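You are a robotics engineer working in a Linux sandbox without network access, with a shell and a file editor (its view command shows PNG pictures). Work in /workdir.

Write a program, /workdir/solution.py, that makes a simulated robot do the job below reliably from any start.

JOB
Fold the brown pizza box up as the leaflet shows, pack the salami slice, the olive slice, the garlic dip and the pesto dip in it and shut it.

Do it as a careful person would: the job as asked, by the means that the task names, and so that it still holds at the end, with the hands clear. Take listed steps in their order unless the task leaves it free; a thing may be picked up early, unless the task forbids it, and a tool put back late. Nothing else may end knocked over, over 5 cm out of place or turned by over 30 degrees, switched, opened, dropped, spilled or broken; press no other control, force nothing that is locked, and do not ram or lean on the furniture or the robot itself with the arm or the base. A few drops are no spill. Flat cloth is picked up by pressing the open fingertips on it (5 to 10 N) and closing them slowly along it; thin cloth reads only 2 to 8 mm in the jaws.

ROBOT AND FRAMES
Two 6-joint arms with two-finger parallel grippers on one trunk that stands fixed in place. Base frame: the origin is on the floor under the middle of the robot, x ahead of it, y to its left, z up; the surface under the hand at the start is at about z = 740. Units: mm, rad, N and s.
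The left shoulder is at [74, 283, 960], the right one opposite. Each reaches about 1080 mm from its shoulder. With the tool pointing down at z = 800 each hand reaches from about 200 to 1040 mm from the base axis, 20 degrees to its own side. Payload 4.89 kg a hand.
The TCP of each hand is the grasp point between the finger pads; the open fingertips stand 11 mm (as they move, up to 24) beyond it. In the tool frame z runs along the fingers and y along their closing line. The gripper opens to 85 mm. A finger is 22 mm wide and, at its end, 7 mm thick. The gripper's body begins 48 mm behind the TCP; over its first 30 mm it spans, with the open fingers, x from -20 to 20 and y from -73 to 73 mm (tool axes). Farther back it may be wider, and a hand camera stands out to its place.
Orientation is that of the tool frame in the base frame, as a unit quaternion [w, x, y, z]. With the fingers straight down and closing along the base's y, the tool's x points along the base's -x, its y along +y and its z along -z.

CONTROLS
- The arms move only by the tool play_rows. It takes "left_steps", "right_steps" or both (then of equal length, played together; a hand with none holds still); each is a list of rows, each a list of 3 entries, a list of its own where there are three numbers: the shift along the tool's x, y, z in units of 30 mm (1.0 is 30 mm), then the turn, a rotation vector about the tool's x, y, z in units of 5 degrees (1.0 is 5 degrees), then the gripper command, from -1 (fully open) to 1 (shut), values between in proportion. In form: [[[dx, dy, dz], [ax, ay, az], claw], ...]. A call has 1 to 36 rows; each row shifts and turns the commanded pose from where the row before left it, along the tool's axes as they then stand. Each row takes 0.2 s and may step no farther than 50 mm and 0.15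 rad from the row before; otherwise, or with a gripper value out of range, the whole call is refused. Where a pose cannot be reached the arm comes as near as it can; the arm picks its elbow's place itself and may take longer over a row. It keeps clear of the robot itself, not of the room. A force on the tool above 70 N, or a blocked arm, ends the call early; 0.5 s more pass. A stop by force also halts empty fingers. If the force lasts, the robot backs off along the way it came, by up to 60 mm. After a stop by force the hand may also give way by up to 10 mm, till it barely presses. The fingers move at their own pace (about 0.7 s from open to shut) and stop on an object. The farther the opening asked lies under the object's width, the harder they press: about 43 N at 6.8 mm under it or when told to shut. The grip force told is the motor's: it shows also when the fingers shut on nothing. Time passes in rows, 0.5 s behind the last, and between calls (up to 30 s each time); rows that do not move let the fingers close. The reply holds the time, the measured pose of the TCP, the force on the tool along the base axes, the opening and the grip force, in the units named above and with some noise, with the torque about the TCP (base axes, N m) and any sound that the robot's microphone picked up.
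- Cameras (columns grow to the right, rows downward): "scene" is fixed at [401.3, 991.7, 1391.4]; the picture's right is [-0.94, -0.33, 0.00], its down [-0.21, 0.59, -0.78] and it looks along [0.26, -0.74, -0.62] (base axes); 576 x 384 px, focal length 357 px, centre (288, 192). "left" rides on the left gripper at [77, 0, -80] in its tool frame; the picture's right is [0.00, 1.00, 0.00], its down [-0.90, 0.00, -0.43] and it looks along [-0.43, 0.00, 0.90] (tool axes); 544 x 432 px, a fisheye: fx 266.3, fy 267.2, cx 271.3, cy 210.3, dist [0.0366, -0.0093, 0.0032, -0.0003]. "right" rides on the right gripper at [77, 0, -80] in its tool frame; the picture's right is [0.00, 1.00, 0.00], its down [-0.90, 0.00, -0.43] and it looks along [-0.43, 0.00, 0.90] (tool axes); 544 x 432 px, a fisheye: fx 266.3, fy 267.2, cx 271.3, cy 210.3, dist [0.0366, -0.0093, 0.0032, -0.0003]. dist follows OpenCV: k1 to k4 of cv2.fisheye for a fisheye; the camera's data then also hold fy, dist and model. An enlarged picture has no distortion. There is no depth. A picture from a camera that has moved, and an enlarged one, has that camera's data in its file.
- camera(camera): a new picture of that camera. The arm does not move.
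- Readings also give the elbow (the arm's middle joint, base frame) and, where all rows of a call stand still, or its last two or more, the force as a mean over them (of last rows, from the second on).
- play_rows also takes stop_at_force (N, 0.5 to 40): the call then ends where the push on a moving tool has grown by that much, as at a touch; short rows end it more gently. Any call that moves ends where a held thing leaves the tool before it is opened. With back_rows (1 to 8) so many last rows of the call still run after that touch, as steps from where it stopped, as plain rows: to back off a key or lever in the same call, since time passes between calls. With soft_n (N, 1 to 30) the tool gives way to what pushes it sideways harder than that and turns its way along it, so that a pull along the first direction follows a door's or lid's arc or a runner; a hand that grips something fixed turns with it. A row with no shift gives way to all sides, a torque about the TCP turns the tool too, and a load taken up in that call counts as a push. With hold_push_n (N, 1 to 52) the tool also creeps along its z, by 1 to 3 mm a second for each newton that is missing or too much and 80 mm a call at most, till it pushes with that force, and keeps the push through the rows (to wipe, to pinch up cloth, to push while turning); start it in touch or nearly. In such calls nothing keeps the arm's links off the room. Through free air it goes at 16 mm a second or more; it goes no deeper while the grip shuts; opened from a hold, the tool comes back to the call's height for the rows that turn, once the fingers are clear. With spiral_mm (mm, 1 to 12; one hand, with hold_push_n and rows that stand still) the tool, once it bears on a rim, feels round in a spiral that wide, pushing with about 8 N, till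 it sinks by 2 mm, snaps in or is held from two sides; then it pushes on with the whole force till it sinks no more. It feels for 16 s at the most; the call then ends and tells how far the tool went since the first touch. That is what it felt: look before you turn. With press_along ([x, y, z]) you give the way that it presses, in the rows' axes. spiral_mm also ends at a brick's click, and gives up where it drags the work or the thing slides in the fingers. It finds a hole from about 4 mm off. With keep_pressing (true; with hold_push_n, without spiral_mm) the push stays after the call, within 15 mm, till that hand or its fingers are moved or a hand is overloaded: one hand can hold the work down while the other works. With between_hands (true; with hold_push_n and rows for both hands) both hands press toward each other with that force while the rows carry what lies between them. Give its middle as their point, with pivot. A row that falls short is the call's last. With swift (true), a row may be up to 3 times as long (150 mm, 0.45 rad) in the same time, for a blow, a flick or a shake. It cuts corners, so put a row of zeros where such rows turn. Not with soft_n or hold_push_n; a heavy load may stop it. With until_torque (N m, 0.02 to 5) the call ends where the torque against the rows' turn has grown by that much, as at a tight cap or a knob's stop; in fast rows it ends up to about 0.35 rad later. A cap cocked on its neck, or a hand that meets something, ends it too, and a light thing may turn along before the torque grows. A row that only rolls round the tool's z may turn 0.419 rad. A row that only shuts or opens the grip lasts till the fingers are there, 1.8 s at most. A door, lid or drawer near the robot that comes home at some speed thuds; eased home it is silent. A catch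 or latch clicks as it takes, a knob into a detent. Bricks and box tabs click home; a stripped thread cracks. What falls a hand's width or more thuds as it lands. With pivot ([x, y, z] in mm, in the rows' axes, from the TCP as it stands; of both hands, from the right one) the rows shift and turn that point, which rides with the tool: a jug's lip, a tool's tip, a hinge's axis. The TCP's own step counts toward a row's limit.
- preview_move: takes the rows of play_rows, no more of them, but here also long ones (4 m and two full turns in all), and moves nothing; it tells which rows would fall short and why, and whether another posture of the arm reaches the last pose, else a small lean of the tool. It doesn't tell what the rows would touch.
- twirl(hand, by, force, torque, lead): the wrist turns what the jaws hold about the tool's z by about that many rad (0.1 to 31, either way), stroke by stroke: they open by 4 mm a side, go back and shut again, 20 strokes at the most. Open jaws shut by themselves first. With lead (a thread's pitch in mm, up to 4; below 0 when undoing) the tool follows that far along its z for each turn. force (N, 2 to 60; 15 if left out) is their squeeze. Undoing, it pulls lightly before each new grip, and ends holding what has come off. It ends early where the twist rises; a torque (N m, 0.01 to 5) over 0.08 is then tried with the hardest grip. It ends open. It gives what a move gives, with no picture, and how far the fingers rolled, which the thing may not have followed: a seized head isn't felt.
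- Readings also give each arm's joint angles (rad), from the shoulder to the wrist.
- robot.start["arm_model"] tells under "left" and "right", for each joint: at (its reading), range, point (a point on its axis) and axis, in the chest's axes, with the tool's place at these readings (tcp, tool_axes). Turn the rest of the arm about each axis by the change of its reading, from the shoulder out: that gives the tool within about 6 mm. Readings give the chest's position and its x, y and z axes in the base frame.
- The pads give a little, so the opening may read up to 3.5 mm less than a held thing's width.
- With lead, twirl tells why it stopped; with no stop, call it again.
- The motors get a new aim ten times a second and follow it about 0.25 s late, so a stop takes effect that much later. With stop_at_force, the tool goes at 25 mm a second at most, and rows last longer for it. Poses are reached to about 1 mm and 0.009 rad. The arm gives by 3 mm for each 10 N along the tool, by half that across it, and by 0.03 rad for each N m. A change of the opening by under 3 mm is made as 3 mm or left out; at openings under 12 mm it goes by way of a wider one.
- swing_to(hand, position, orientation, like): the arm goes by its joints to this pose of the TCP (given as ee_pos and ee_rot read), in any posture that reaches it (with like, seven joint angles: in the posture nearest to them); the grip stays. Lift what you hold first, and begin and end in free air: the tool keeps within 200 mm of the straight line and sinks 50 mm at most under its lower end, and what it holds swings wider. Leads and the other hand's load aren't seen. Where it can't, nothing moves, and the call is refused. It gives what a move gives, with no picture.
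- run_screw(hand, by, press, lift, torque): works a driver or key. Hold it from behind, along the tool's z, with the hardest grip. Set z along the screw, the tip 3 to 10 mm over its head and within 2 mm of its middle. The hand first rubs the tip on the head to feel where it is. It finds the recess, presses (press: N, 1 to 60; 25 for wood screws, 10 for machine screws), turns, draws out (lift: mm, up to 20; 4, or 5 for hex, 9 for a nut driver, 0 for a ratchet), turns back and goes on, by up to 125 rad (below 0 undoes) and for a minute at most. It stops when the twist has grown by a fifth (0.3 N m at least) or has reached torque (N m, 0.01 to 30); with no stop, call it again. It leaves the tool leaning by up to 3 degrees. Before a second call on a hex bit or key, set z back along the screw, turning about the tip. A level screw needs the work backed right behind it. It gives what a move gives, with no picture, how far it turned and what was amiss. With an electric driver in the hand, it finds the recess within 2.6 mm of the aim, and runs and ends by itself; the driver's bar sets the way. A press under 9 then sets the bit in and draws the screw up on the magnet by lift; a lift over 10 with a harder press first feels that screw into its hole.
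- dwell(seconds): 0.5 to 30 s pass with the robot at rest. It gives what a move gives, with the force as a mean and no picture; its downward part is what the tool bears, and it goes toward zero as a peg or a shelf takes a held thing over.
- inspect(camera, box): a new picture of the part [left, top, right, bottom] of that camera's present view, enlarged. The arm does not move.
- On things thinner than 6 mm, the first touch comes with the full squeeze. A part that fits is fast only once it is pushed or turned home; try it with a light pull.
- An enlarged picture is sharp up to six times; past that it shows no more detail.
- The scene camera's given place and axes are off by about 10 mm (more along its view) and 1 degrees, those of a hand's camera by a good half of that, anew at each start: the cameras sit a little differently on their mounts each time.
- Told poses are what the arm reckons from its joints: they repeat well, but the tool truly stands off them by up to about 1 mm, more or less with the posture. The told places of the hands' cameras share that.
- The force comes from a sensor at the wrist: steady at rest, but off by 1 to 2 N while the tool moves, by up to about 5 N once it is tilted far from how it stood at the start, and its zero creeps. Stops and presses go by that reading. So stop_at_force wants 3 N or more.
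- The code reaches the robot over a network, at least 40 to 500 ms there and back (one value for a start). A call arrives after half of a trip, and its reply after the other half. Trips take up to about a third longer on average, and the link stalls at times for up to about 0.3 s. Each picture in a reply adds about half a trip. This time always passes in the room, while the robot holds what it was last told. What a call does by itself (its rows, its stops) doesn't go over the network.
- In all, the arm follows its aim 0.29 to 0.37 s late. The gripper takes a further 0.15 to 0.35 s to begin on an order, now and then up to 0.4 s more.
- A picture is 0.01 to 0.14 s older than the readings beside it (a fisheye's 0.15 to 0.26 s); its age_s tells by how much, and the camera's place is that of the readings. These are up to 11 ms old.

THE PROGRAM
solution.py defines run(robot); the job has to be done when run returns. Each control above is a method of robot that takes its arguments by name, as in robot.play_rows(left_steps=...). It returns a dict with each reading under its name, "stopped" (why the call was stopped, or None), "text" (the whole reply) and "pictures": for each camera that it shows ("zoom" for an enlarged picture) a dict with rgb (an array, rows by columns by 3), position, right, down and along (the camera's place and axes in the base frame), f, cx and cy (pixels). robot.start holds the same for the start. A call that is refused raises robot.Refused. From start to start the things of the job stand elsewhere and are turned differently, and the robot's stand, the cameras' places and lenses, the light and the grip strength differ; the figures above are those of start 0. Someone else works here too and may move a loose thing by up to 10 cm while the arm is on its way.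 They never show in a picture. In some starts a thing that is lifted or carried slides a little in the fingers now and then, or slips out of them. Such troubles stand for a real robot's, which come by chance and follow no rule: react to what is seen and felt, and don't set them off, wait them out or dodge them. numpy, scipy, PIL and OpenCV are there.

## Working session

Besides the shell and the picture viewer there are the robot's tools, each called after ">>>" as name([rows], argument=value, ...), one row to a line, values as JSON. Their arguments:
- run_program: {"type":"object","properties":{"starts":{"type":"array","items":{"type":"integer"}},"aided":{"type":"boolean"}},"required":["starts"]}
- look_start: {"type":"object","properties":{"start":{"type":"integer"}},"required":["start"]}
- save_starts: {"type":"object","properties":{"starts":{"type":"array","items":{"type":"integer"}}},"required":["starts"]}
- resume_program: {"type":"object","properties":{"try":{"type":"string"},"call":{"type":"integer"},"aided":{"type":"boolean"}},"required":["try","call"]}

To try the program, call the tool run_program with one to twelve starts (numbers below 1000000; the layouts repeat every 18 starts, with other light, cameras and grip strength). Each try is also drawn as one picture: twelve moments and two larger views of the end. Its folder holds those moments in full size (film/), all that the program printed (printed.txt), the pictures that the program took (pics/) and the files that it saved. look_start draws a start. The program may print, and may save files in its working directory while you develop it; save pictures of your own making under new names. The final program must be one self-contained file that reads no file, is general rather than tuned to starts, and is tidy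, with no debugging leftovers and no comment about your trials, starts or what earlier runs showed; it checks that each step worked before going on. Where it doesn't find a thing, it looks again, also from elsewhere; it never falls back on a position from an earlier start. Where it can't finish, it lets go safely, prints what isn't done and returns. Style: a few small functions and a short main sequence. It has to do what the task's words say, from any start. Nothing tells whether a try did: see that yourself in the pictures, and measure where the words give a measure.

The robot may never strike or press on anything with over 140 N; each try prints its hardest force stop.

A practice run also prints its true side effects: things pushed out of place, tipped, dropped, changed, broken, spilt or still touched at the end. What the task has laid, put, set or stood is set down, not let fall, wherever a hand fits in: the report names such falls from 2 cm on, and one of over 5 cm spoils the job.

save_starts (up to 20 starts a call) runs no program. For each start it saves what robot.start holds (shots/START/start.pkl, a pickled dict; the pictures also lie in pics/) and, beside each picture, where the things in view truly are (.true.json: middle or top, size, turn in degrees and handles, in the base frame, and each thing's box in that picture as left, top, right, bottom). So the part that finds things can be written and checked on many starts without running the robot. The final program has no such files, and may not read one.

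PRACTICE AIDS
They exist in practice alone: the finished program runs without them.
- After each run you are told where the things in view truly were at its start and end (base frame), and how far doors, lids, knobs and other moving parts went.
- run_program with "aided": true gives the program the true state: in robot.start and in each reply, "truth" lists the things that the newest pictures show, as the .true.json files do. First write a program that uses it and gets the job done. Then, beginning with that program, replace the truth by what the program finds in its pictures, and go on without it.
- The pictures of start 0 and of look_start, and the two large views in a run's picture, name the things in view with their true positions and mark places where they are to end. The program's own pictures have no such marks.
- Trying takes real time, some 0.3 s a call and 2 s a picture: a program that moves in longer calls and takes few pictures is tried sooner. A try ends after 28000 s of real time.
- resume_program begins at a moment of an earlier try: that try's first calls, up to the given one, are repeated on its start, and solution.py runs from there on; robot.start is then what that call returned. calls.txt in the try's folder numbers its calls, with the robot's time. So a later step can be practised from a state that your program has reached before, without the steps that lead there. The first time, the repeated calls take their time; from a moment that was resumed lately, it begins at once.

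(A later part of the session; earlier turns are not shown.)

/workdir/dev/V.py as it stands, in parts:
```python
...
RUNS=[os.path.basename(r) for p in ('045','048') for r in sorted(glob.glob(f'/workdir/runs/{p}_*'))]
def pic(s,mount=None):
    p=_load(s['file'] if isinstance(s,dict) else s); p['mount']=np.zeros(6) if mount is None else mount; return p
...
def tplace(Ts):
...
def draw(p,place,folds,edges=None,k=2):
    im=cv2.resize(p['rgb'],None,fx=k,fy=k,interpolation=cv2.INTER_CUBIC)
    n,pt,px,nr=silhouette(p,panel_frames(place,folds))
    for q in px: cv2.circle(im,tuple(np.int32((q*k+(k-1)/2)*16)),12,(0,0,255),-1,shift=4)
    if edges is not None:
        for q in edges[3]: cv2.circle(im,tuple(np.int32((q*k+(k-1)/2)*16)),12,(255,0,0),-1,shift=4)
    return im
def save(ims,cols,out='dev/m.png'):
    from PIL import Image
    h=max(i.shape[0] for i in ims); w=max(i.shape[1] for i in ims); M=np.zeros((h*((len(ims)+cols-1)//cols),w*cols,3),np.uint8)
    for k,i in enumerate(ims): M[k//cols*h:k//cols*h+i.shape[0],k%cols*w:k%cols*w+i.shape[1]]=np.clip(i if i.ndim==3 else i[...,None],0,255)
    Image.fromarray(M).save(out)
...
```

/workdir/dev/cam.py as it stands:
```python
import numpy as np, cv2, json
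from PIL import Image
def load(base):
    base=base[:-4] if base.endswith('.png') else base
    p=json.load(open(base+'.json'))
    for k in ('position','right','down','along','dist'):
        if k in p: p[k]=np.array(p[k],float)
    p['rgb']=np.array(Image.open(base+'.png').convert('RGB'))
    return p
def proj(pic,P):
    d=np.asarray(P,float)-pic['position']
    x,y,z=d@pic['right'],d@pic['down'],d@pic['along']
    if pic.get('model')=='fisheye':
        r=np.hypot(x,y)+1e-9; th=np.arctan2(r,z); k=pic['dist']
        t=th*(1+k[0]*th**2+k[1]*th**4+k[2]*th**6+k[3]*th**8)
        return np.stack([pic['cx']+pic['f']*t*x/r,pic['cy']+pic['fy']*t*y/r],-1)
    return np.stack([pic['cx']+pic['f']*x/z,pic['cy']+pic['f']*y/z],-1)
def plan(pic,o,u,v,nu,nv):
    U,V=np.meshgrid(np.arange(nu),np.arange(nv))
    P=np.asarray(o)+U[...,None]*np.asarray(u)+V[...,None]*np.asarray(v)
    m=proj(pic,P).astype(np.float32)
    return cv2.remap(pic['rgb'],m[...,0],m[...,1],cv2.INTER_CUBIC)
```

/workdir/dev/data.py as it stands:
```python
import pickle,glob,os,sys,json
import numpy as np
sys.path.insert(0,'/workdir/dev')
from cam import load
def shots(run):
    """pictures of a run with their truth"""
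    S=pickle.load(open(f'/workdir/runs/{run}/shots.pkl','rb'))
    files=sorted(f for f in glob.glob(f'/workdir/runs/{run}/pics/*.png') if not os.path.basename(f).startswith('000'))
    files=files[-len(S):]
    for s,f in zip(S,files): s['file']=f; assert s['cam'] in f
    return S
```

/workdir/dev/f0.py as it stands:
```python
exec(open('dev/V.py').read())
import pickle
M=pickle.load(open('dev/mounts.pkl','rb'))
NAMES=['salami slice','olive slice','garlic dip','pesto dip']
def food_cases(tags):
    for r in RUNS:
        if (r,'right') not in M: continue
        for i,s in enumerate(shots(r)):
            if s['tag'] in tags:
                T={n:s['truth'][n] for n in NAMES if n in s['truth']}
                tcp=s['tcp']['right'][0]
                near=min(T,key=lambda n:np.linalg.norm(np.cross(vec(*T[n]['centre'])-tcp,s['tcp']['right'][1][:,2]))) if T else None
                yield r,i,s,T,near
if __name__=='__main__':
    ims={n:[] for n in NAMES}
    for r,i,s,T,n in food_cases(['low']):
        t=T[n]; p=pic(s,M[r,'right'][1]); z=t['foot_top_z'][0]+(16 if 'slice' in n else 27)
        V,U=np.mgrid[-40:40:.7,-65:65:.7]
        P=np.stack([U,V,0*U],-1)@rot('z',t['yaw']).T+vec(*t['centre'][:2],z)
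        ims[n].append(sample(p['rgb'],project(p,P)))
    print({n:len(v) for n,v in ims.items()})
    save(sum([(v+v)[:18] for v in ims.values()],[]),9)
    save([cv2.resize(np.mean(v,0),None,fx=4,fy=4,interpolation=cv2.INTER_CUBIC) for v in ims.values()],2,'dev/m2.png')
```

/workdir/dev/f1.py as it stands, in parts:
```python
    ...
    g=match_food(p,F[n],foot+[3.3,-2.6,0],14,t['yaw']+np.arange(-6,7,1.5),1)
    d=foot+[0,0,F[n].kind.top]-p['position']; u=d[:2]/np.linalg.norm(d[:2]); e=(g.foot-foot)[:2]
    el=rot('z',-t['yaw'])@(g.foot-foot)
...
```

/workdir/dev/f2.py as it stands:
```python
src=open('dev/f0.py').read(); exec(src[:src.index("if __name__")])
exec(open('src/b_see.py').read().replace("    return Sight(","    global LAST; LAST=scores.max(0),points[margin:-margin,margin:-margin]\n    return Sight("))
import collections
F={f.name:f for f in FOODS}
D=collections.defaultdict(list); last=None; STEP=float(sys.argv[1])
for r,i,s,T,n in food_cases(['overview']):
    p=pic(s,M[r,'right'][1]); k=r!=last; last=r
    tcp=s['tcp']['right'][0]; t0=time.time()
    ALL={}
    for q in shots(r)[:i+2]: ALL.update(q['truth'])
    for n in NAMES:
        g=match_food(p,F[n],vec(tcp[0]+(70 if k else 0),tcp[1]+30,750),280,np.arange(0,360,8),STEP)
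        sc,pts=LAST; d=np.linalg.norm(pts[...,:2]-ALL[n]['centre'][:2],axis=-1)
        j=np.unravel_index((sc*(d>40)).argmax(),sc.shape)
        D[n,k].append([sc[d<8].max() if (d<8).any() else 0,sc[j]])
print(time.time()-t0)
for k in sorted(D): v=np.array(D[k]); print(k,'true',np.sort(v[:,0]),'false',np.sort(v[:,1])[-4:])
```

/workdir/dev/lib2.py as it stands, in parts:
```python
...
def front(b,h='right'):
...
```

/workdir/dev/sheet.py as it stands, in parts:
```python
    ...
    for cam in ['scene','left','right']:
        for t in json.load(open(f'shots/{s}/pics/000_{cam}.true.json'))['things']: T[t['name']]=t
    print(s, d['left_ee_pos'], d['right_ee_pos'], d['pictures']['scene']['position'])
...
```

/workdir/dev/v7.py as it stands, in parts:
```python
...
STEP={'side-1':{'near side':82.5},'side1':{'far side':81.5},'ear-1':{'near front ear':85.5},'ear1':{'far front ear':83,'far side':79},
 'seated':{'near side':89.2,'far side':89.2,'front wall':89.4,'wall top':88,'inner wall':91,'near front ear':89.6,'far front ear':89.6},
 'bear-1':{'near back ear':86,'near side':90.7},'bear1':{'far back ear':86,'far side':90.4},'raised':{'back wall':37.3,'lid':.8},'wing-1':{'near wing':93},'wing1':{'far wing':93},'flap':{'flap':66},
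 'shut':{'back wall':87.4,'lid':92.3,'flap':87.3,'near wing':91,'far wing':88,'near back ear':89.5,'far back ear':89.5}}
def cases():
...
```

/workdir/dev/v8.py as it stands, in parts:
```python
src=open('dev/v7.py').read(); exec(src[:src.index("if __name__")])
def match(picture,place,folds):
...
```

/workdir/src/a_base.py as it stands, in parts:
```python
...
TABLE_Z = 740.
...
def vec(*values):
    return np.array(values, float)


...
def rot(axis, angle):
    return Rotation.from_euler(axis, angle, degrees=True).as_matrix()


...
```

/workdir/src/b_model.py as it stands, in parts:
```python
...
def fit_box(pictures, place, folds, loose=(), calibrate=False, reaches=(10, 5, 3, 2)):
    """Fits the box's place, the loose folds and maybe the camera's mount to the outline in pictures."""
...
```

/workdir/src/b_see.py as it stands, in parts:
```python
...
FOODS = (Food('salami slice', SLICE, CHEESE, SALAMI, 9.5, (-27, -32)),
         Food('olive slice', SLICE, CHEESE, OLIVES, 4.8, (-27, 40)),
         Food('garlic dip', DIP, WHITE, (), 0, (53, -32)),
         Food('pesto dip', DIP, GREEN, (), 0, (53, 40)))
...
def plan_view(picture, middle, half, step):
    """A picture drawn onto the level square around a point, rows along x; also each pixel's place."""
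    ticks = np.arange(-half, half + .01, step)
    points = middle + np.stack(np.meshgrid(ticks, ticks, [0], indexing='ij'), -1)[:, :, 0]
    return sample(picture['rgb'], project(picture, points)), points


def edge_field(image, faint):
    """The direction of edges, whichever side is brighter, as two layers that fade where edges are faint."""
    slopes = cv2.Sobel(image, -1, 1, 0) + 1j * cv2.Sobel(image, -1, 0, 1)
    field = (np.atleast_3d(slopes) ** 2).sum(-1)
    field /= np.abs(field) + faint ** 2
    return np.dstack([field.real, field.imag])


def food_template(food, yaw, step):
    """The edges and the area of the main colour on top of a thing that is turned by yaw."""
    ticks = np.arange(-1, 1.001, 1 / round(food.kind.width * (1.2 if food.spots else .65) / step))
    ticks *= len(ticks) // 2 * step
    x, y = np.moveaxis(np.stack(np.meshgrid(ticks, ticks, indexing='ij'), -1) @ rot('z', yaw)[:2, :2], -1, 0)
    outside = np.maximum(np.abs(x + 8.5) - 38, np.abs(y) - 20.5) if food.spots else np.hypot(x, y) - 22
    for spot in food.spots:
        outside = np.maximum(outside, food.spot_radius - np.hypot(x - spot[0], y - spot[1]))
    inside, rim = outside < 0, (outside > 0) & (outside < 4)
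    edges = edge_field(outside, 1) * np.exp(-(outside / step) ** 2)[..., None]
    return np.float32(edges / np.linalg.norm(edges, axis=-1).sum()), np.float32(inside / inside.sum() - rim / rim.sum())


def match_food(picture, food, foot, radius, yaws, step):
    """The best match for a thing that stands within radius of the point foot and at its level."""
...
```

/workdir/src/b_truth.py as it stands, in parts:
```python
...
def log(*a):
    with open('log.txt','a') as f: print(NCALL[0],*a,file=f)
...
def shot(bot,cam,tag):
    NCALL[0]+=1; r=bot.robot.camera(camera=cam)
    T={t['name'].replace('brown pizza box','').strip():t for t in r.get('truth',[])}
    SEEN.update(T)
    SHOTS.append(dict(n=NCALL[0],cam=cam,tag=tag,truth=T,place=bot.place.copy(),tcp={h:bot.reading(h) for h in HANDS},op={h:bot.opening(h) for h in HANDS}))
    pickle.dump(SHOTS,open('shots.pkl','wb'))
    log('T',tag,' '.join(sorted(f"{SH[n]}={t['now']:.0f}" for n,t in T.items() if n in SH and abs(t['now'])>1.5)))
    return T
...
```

```bash
cd /workdir; python - <<'E'
s=open('src/b_see.py').read()
a=s.index("    outside = np.maximum(np.abs(x + 8.5)"); b=s.index("    return np.float32(edges / np")
s=s[:a]+'''    if food.spots:
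        rounds = food.spot_radius - np.min([np.hypot(x - a, y - b) for a, b in food.spots], 0)
        outside = np.max([rounds, np.abs(x + 8.5) - 38, np.abs(y) - 20.5], 0)
    else:
        outside = rounds = np.hypot(x, y) - 22
    inside, rim = outside < 0, (outside > 0) & (outside < 4)
    edges = edge_field(rounds, 1) * np.exp(-(rounds / step) ** 2)[..., None]
'''+s[b:]
open('src/b_see.py','w').write(s)
E
python dev/f2.py 2
cat > dev/f4.py <<'E'
src=open('dev/f0.py').read(); exec(src[:src.index("if __name__")])
import collections
F={f.name:f for f in FOODS}
D=collections.defaultdict(list)
for r,i,s,T,n in food_cases(['food','low','lifted','over','packed','full']):
    p=pic(s,M[r,s['cam']][1])
    for n in ([n] if s['tag'] not in ('packed','full') else [k for k in T if T[k]['foot_top_z'][0]<746]):
        t=T[n]; foot=vec(*t['centre'][:2],t['foot_top_z'][0])
        g=match_food(p,F[n],foot+[3.3,-2.6,0],14,t['yaw']+np.arange(-6,7,2),1)
        o=max(match_food(p,f,foot,20,t['yaw']+np.r_[-8:9:4,172:189:4],1).score for f in FOODS if f.name!=n and f.kind==F[n].kind)
        D[s['tag'],n].append([g.score,o,*np.abs(g.foot-foot)[:2]])
for k in sorted(D): v=np.array(D[k]); print(k,len(v),'true',np.sort(v[:,0])[[0,1,2,len(v)//2]],'other',np.sort(v[:,1])[-2:],'err',np.sort(v[:,2:].max(1))[-2:])
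E
python dev/f4.py
```

```text
1.3263099193572998
('garlic dip', False) true [0.38 0.46 0.69 0.69 0.77 0.94 0.96 0.96 0.96 0.97 0.97] false [0.38 0.4  0.42 0.45]
('garlic dip', True) true [0.93 0.94 0.94 0.95 0.96 0.96 0.96 0.96 0.97 0.97 0.98] false [0.33 0.36 0.37 0.37]
('olive slice', False) true [0.59 0.61 0.63 0.63 0.65 0.66 0.66 0.67 0.68 0.7  0.7 ] false [0.25 0.26 0.27 0.27]
('olive slice', True) true [0.55 0.56 0.6  0.61 0.61 0.62 0.63 0.66 0.66 0.68 0.7 ] false [0.23 0.24 0.24 0.25]
('pesto dip', False) true [0.   0.04 0.05 0.26 0.7  0.72 0.73 0.73 0.77 0.78 0.85] false [0.35 0.36 0.39 0.39]
('pesto dip', True) true [0.72 0.74 0.74 0.75 0.77 0.8  0.81 0.81 0.83 0.84 0.9 ] false [0.34 0.37 0.4  0.46]
('salami slice', False) true [0.01 0.44 0.59 0.61 0.61 0.63 0.63 0.65 0.65 0.65 0.66] false [0.31 0.33 0.34 0.36]
('salami slice', True) true [0.57 0.61 0.62 0.62 0.62 0.64 0.64 0.64 0.64 0.65 0.66] false [0.32 0.33 0.33 0.34]
('food', 'garlic dip') 19 true [0.7  0.8  0.8  0.93] other [0.36 0.38] err [2.6 3.3]
('food', 'olive slice') 34 true [0.68 0.72 0.73 0.81] other [0.3 0.3] err [2.6 3.6]
('food', 'pesto dip') 18 true [0.7  0.72 0.74 0.81] other [0.11 0.14] err [2.3 2.6]
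('food', 'salami slice') 16 true [0.57 0.63 0.64 0.66] other [0.15 0.16] err [2.3 2.7]
('full', 'garlic dip') 18 true [0.52 0.55 0.66 0.89] other [0.05 0.06] err [2.4 3.3]
('full', 'olive slice') 18 true [0.62 0.62 0.67 0.79] other [0.29 0.3 ] err [2.3 2.3]
('full', 'pesto dip') 18 true [0.75 0.75 0.76 0.78] other [0.05 0.06] err [1.6 1.6]
('full', 'salami slice') 18 true [0.67 0.69 0.69 0.7 ] other [0.15 0.15] err [2.3 2.3]
('lifted', 'garlic dip') 18 true [0.14 0.2  0.22 0.51] other [0.11 0.12] err [3.3 4.4]
('lifted', 'olive slice') 19 true [0.51 0.51 0.53 0.63] other [0.29 0.32] err [1.7 2.4]
('lifted', 'pesto dip') 18 true [0.09 0.2  0.29 0.59] other [0.1  0.27] err [6.7 9.3]
('lifted', 'salami slice') 18 true [0.42 0.42 0.44 0.56] other [0.18 0.19] err [2.6 3.4]
('low', 'garlic dip') 19 true [0.03 0.78 0.82 0.84] other [0.36 0.38] err [ 2.4 15.3]
('low', 'olive slice') 19 true [0.69 0.7  0.7  0.76] other [0.3 0.3] err [1.7 2.6]
('low', 'pesto dip') 18 true [0.55 0.69 0.71 0.82] other [0.06 0.09] err [1.7 2.3]
('low', 'salami slice') 18 true [0.54 0.55 0.57 0.62] other [0.18 0.2 ] err [2.4 2.6]
('over', 'garlic dip') 18 true [0.41 0.46 0.46 0.52] other [0.13 0.13] err [3.3 5.3]
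('over', 'olive slice') 19 true [0.48 0.51 0.57 0.63] other [0.24 0.25] err [2.3 2.3]
('over', 'pesto dip') 18 true [0.11 0.15 0.32 0.42] other [0.13 0.8 ] err [10.7 10.7]
('over', 'salami slice') 18 true [0.48 0.5  0.53 0.57] other [0.12 0.13] err [1.6 3.3]
('packed', 'garlic dip') 36 true [0.9  0.93 0.95 0.97] other [0.42 0.43] err [2.3 2.3]
('packed', 'olive slice') 55 true [0.52 0.56 0.71 0.83] other [0.3  0.31] err [2.3 2.3]
('packed', 'pesto dip') 18 true [0.72 0.73 0.8  0.86] other [0.11 0.12] err [2.3 2.3]
('packed', 'salami slice') 72 true [0.46 0.48 0.54 0.66] other [0.17 0.18] err [2.6 3.3]
```

```bash
cd /workdir; cat >> src/b_see.py <<'E'


# ---------------------------------------------------------------- seeing the table

def blank_mask(points, place, grown=0):
    """Which pixels of a plan view the flat blank covers."""
    step, mask = points[1, 0, 0] - points[0, 0, 0], np.zeros(points.shape[:2], np.uint8)
    for part in PANELS.values():
        corners = part.outline @ rot('z', place[2])[:2, :2].T + place[:2] - points[0, 0, :2]
        cv2.fillPoly(mask, [np.int32(np.rint(corners[:, ::-1] / step))], 1)
    return cv2.dilate(mask, np.ones((2 * int(grown / step) + 1,) * 2, np.uint8)) > 0


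def guess_blank(picture):
    """The place at which the flat blank best covers what has the colour of card."""
    rgb, points = plan_view(picture, vec(*picture['position'][:2], TABLE_Z), 800, 5)
    card = np.float32(np.clip(rgb @ vec(2, -1, -1) / (rgb.sum(-1) + 20) - .12, -.13, .13) * (rgb.max(-1) > 35))
    around, best = points[80:-80, 80:-80], (-np.inf,)
    for yaw in range(-60, 61, 3):
        inside, wider = (blank_mask(around, vec(*picture['position'][:2], yaw), grown) for grown in (0, 25))
        scores = cv2.matchTemplate(card, np.float32(inside / inside.sum() - (wider ^ inside) / (wider ^ inside).sum()),
                                   cv2.TM_CCORR)
        i, j = np.unravel_index(scores.argmax(), scores.shape)
        best = max(best, (scores[i, j], *around[i, j, :2], yaw))
    return vec(*best[1:]),best[0]


def free_table(picture, place):
    """The x of the green table's near edge, and the y up to which things stand beyond the blank's front."""
    rgb, points = plan_view(picture, vec(*place[:2], TABLE_Z), 460, 2)
    red, green, blue = np.moveaxis(cv2.GaussianBlur(rgb, (0, 0), 1.2), -1, 0)
    bare = (green > 1.02 * red) & (green < 1.5 * blue) & (green > 20)
    bare = cv2.morphologyEx(np.uint8(bare), cv2.MORPH_OPEN, np.ones((5, 5), np.uint8)) > 0
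    x, y = points[:, 0, 0], points[0, :, 1]
    edge = x[np.argmax(bare.sum(1) > 40)]
    taken = ~(bare | blank_mask(points, place, 8))[(x > edge + 12) & (x < edge + 230)]
    taken = cv2.morphologyEx(np.uint8(taken), cv2.MORPH_OPEN, np.ones((4, 4), np.uint8)).any(0)
    return edge, y[taken & (y < place[1])].max(initial=y[0]), bare
E
cat > dev/g1.py <<'E'
exec(open('dev/V.py').read())
import json
LAY=[(662,275,500),(809,128,650),(755,115,600),(716,199,550),(730,234,550),(804,150,650),(700,134,550),(743,178,600),(774,219,600),(826,96,650),(634,182,500),(745,134,600),(814,304,650),(695,210,550),(681,118,550),(813,68,650),(747,289,550),(636,145,500)]
for k in range(18):
    f=f'shots/{k}/pics/000_left.png'; p=pic(f); T={t['name'].replace('brown pizza box','').strip():t for t in json.load(open(f[:-4]+'.true.json'))['things']}
    tp=tplace(T); t=time.time(); g,sc=guess_blank(p); t=time.time()-t
    pl,_,_,n,tot,res,e=fit_box([p],g,{},reaches=(16,8,4,3))
    print(k,p['position'],g-tp,'%.3f'%sc,pl-tp,n,tot,'%.1fs'%t)
ims=[]
for r in RUNS:
    S=shots(r); p=pic(S[0]); tp=tplace(S[0]['truth']); g,sc=guess_blank(p)
    pl,_,_,n,tot,res,e=fit_box([p],g,{},reaches=(16,8,4,3))
    edge,lim,bare=free_table(p,pl); L=[l.split() for l in open(f'runs/{r}/log.txt') if ' edge ' in l][0]
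    print(r,pl-tp,n,tot,'edge %.0f'%(edge-float(L[2])),'limit %.0f %.0f'%(lim,lim-float(L[4])))
    rgb,_=plan_view(p,vec(*pl[:2],740),460,2); rgb[bare]=rgb[bare]*.5+[0,0,127]; ims.append(rgb[100:380])
save(ims[:20],4)
E
python dev/g1.py
```

```text
0 [ 494.7  337.7 1084. ] [7.58 2.91 0.44] 0.161 [6.97 1.97 0.81] 319 603 0.3s
1 [ 569.1  207.3 1065.3] [-0.01 -5.55  1.11] 0.181 [-8.44 -6.64 -0.35] 359 530 0.2s
2 [ 508.4  154.2 1082.1] [ 8.82 -1.02  0.26] 0.188 [ 6.69 -1.73  0.69] 373 485 0.3s
3 [ 538.1  184.8 1126.9] [ 2.23 -3.79 -0.07] 0.213 [ 1.92 -1.07 -0.19] 437 583 0.3s
4 [ 565.7  283.3 1131.5] [-4.43 -6.08 -0.03] 0.194 [-4.87 -6.73  0.24] 288 603 0.3s
5 [ 457.3  170.3 1135.6] [ 3.32 -9.65  2.89] 0.169 [-1.72 -7.11  0.54] 261 489 0.3s
6 [ 469.4  125.4 1074.8] [ 4.15 -8.18 -1.12] 0.160 [-0.29 -5.04 -0.71] 459 563 0.3s
7 [ 449.6  191.6 1056.6] [21.52  8.5   3.67] 0.132 [7.59 2.35 0.01] 141 462 0.3s
8 [ 518.   261.5 1071.6] [4.09 2.44 1.39] 0.181 [1.42 1.86 0.83] 399 501 0.3s
9 [ 606.4  262.5 1136.9] [0.27 6.36 0.43] 0.205 [-1.84  7.56 -0.14] 539 585 0.3s
10 [ 635.3  274.4 1077.3] [-8.47 -7.91  0.34] 0.141 [-10.12  -5.54  -0.27] 343 433 0.3s
11 [ 556.5  173.8 1089.2] [ -3.33 -10.47  -1.41] 0.138 [-6.82 -7.63 -0.45] 396 595 0.3s
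12 [ 464.   377.4 1075.6] [-5.38 -6.89  0.07] 0.134 [-4.82 -6.64 -0.54] 271 558 0.3s
13 [ 519.7  297.8 1067.3] [-0.18 -1.93  1.26] 0.162 [-3.78 -3.27  0.42] 428 600 0.3s
14 [ 558.3  200.5 1056.9] [2.66 1.94 0.12] 0.151 [-6.04  3.44  0.09] 272 603 0.3s
15 [ 519.2  202.4 1147.1] [ 1.51 -0.41  1.93] 0.127 [ 0.4  -0.06  0.37] 329 614 0.3s
16 [ 516.   325.6 1071.6] [-1.02 -3.88 -1.05] 0.203 [ 1.46 -2.76  0.08] 293 521 0.3s
17 [ 466.9  135.2 1079.3] [5.7  5.   1.37] 0.192 [0.72 7.51 0.33] 328 584 0.3s
045_start0 [9.38 1.4  0.64] 349 607 edge 10 limit 28 8
045_start1 [-11.03  -6.09  -0.49] 310 611 edge -10 limit -116 -18
045_start10 [-9.84 -5.92 -0.19] 438 606 edge -10 limit -75 -5
045_start14 [-6.88  3.34  0.11] 270 613 edge -6 limit -134 -14
045_start15 [ 3.99 -0.29  0.35] 286 605 edge 3 limit -183 7
045_start17 [2.83 4.57 0.38] 389 610 edge 3 limit -120 14
045_start3 [ 2.86 -0.68 -0.34] 465 612 edge 7 limit -64 11
045_start8 [ 3.13 -0.21  0.85] 522 605 edge 1 limit -61 -2
048_start11 [-8.21 -7.19 -0.61] 317 604 edge -5 limit -93 10
048_start13 [-3.04 -3.57  0.36] 428 607 edge -4 limit -110 -9
048_start16 [ 1.85 -2.43 -0.12] 522 610 edge 3 limit 23 -3
048_start18 [ 9.32 -3.86 -0.05] 422 607 edge 11 limit 15 -6
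048_start2 [ 5.94 -2.93  0.49] 465 615 edge 7 limit -153 -7
048_start28 [-0.46  2.15 -0.31] 207 609 edge 1 limit -73 -3
048_start35 [-1.57 -4.66 -0.06] 307 610 edge 0 limit -143 -10
048_start4 [-2.67 -5.18  0.26] 304 608 edge 2 limit -13 2
048_start5 [ 1.59 -7.87 -0.06] 523 608 edge 4 limit -114 -9
048_start6 [-1.24 -3.79 -0.85] 372 605 edge -1 limit -122 -6
048_start7 [ 4.33 -1.19  0.26] 328 606 edge 5 limit -95 -6
048_start9 [ 0.25  6.73 -0.17] 587 610 edge 3 limit -113 5
```

View /workdir/dev/m.png

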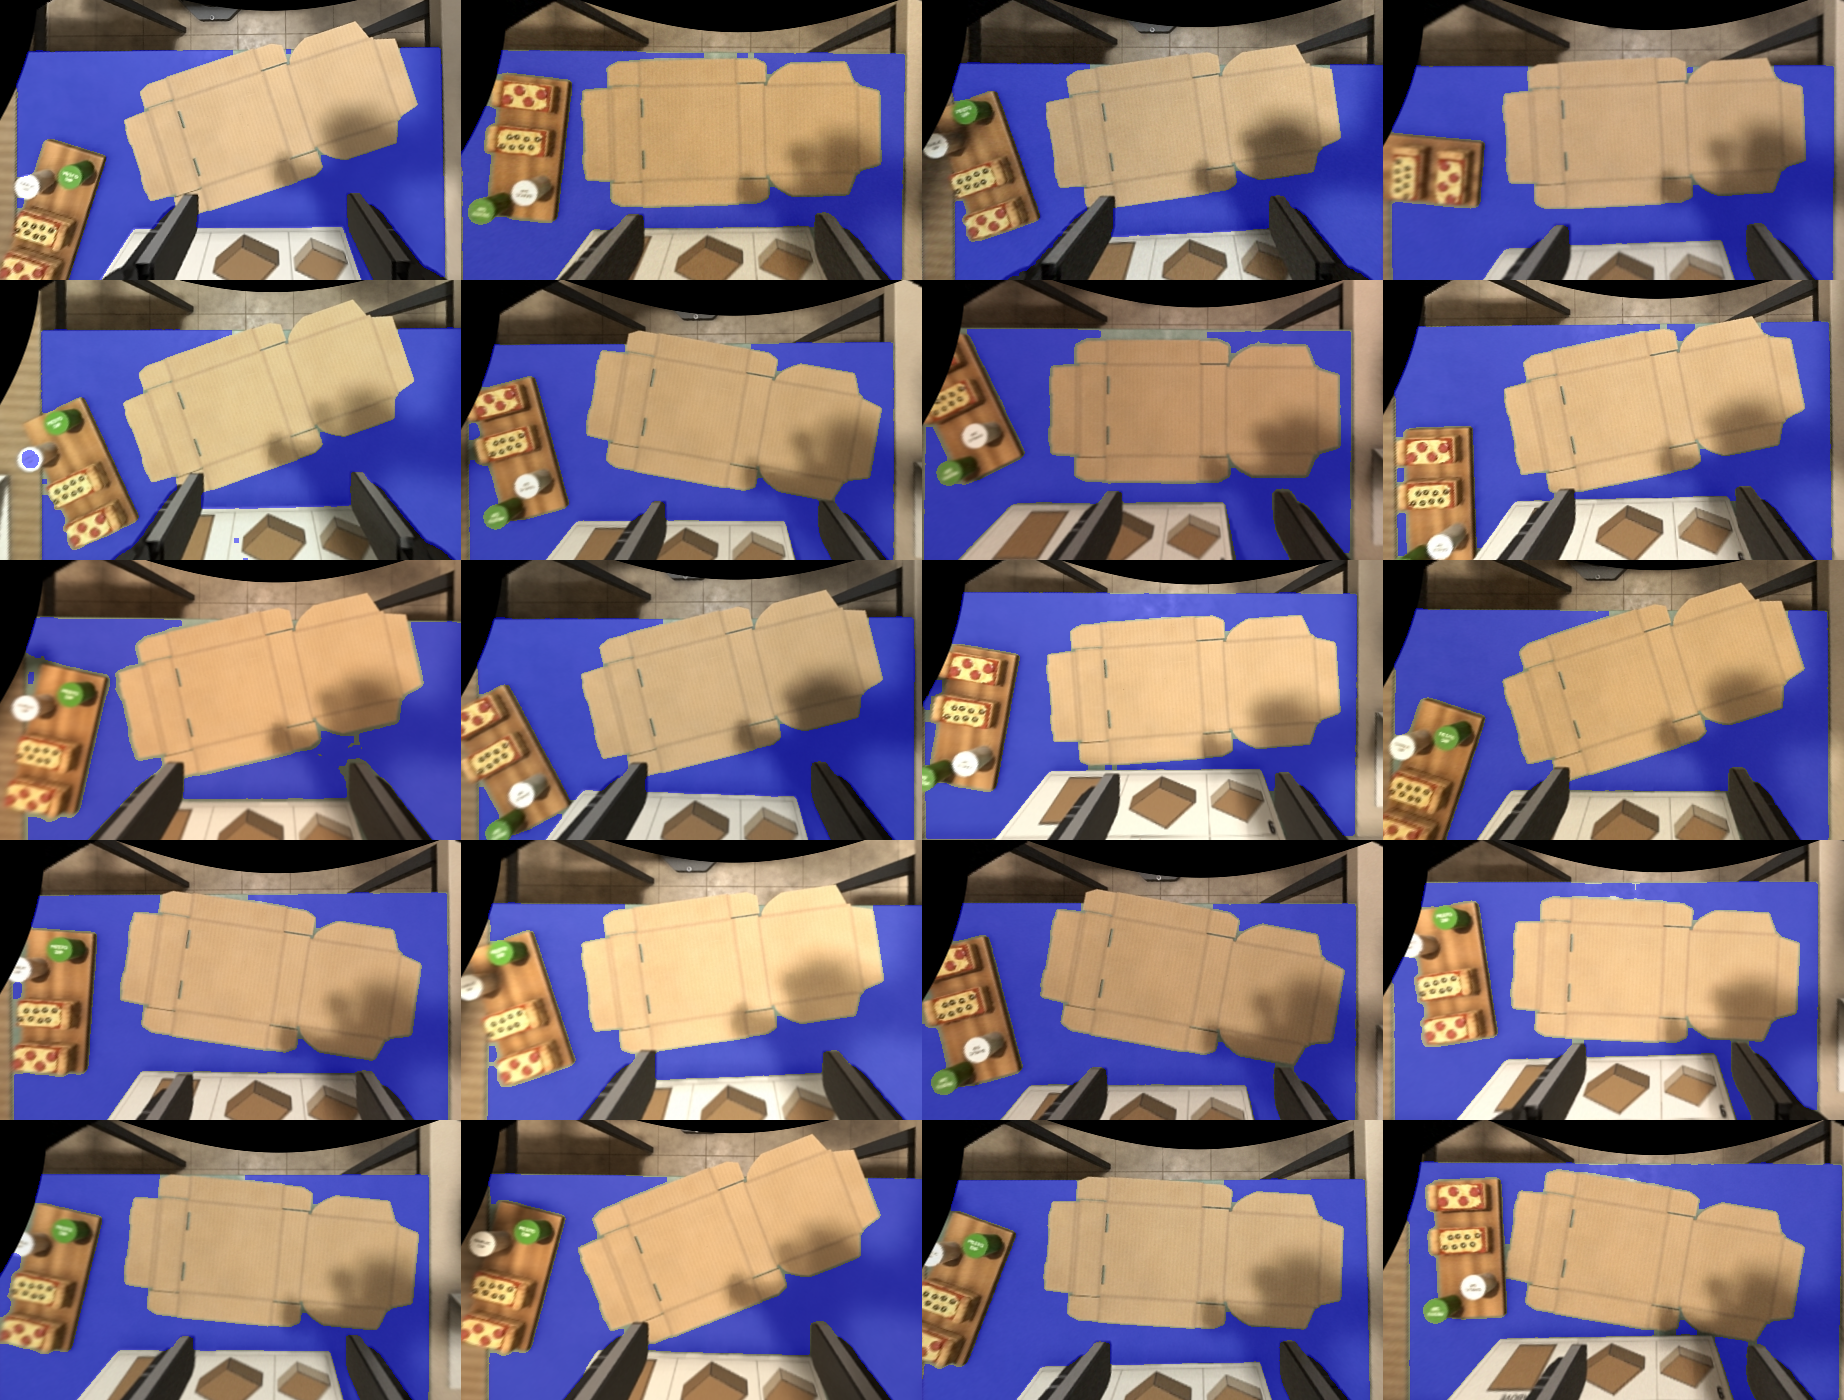

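```bash
cd /workdir; cat > dev/v9.py <<'E'
src=open('dev/v7.py').read(); exec(src[:src.index("if __name__")])
L=[]
for r,i,s,name,before,folds,tf,bad in cases():
    tp=tplace(s['truth'])
    if tp is None or bad or name not in('cal+','bear1','seated','flap','ear1'): continue
    loose=[k for k in folds if k in('back wall','lid','near wing','far wing') or 'side' in k and 'front wall' not in folds]
    p=pic(s,M[r,s['cam']][1])
    pl,f,m,n,tot,res,edges=fit_box([p],tp,folds,loose)
    L.append((name,n/tot,r,pl-tp,p,pl,f,edges))
ims=[]
for name in ('cal+','bear1','seated','ear1'):
    l=min([x for x in L if x[0]==name],key=lambda x:x[1]); print(l[:4]); ims.append(draw(l[4],l[5],l[6],l[7][0])[:560,:1088])
save(ims,2)
E
python dev/v9.py
```

```text
('cal+', np.float64(0.4955595026642984), '048_start28', array([ 1.03, -0.06,  0.2 ]))
('bear1', np.float64(0.42655935613682094), '048_start28', array([0.86, 1.14, 0.25]))
('seated', np.float64(0.5974025974025974), '048_start35', array([-0.95,  0.37, -0.17]))
('ear1', np.float64(0.6873449131513648), '048_start28', array([-2.18, -2.62,  0.26]))
```

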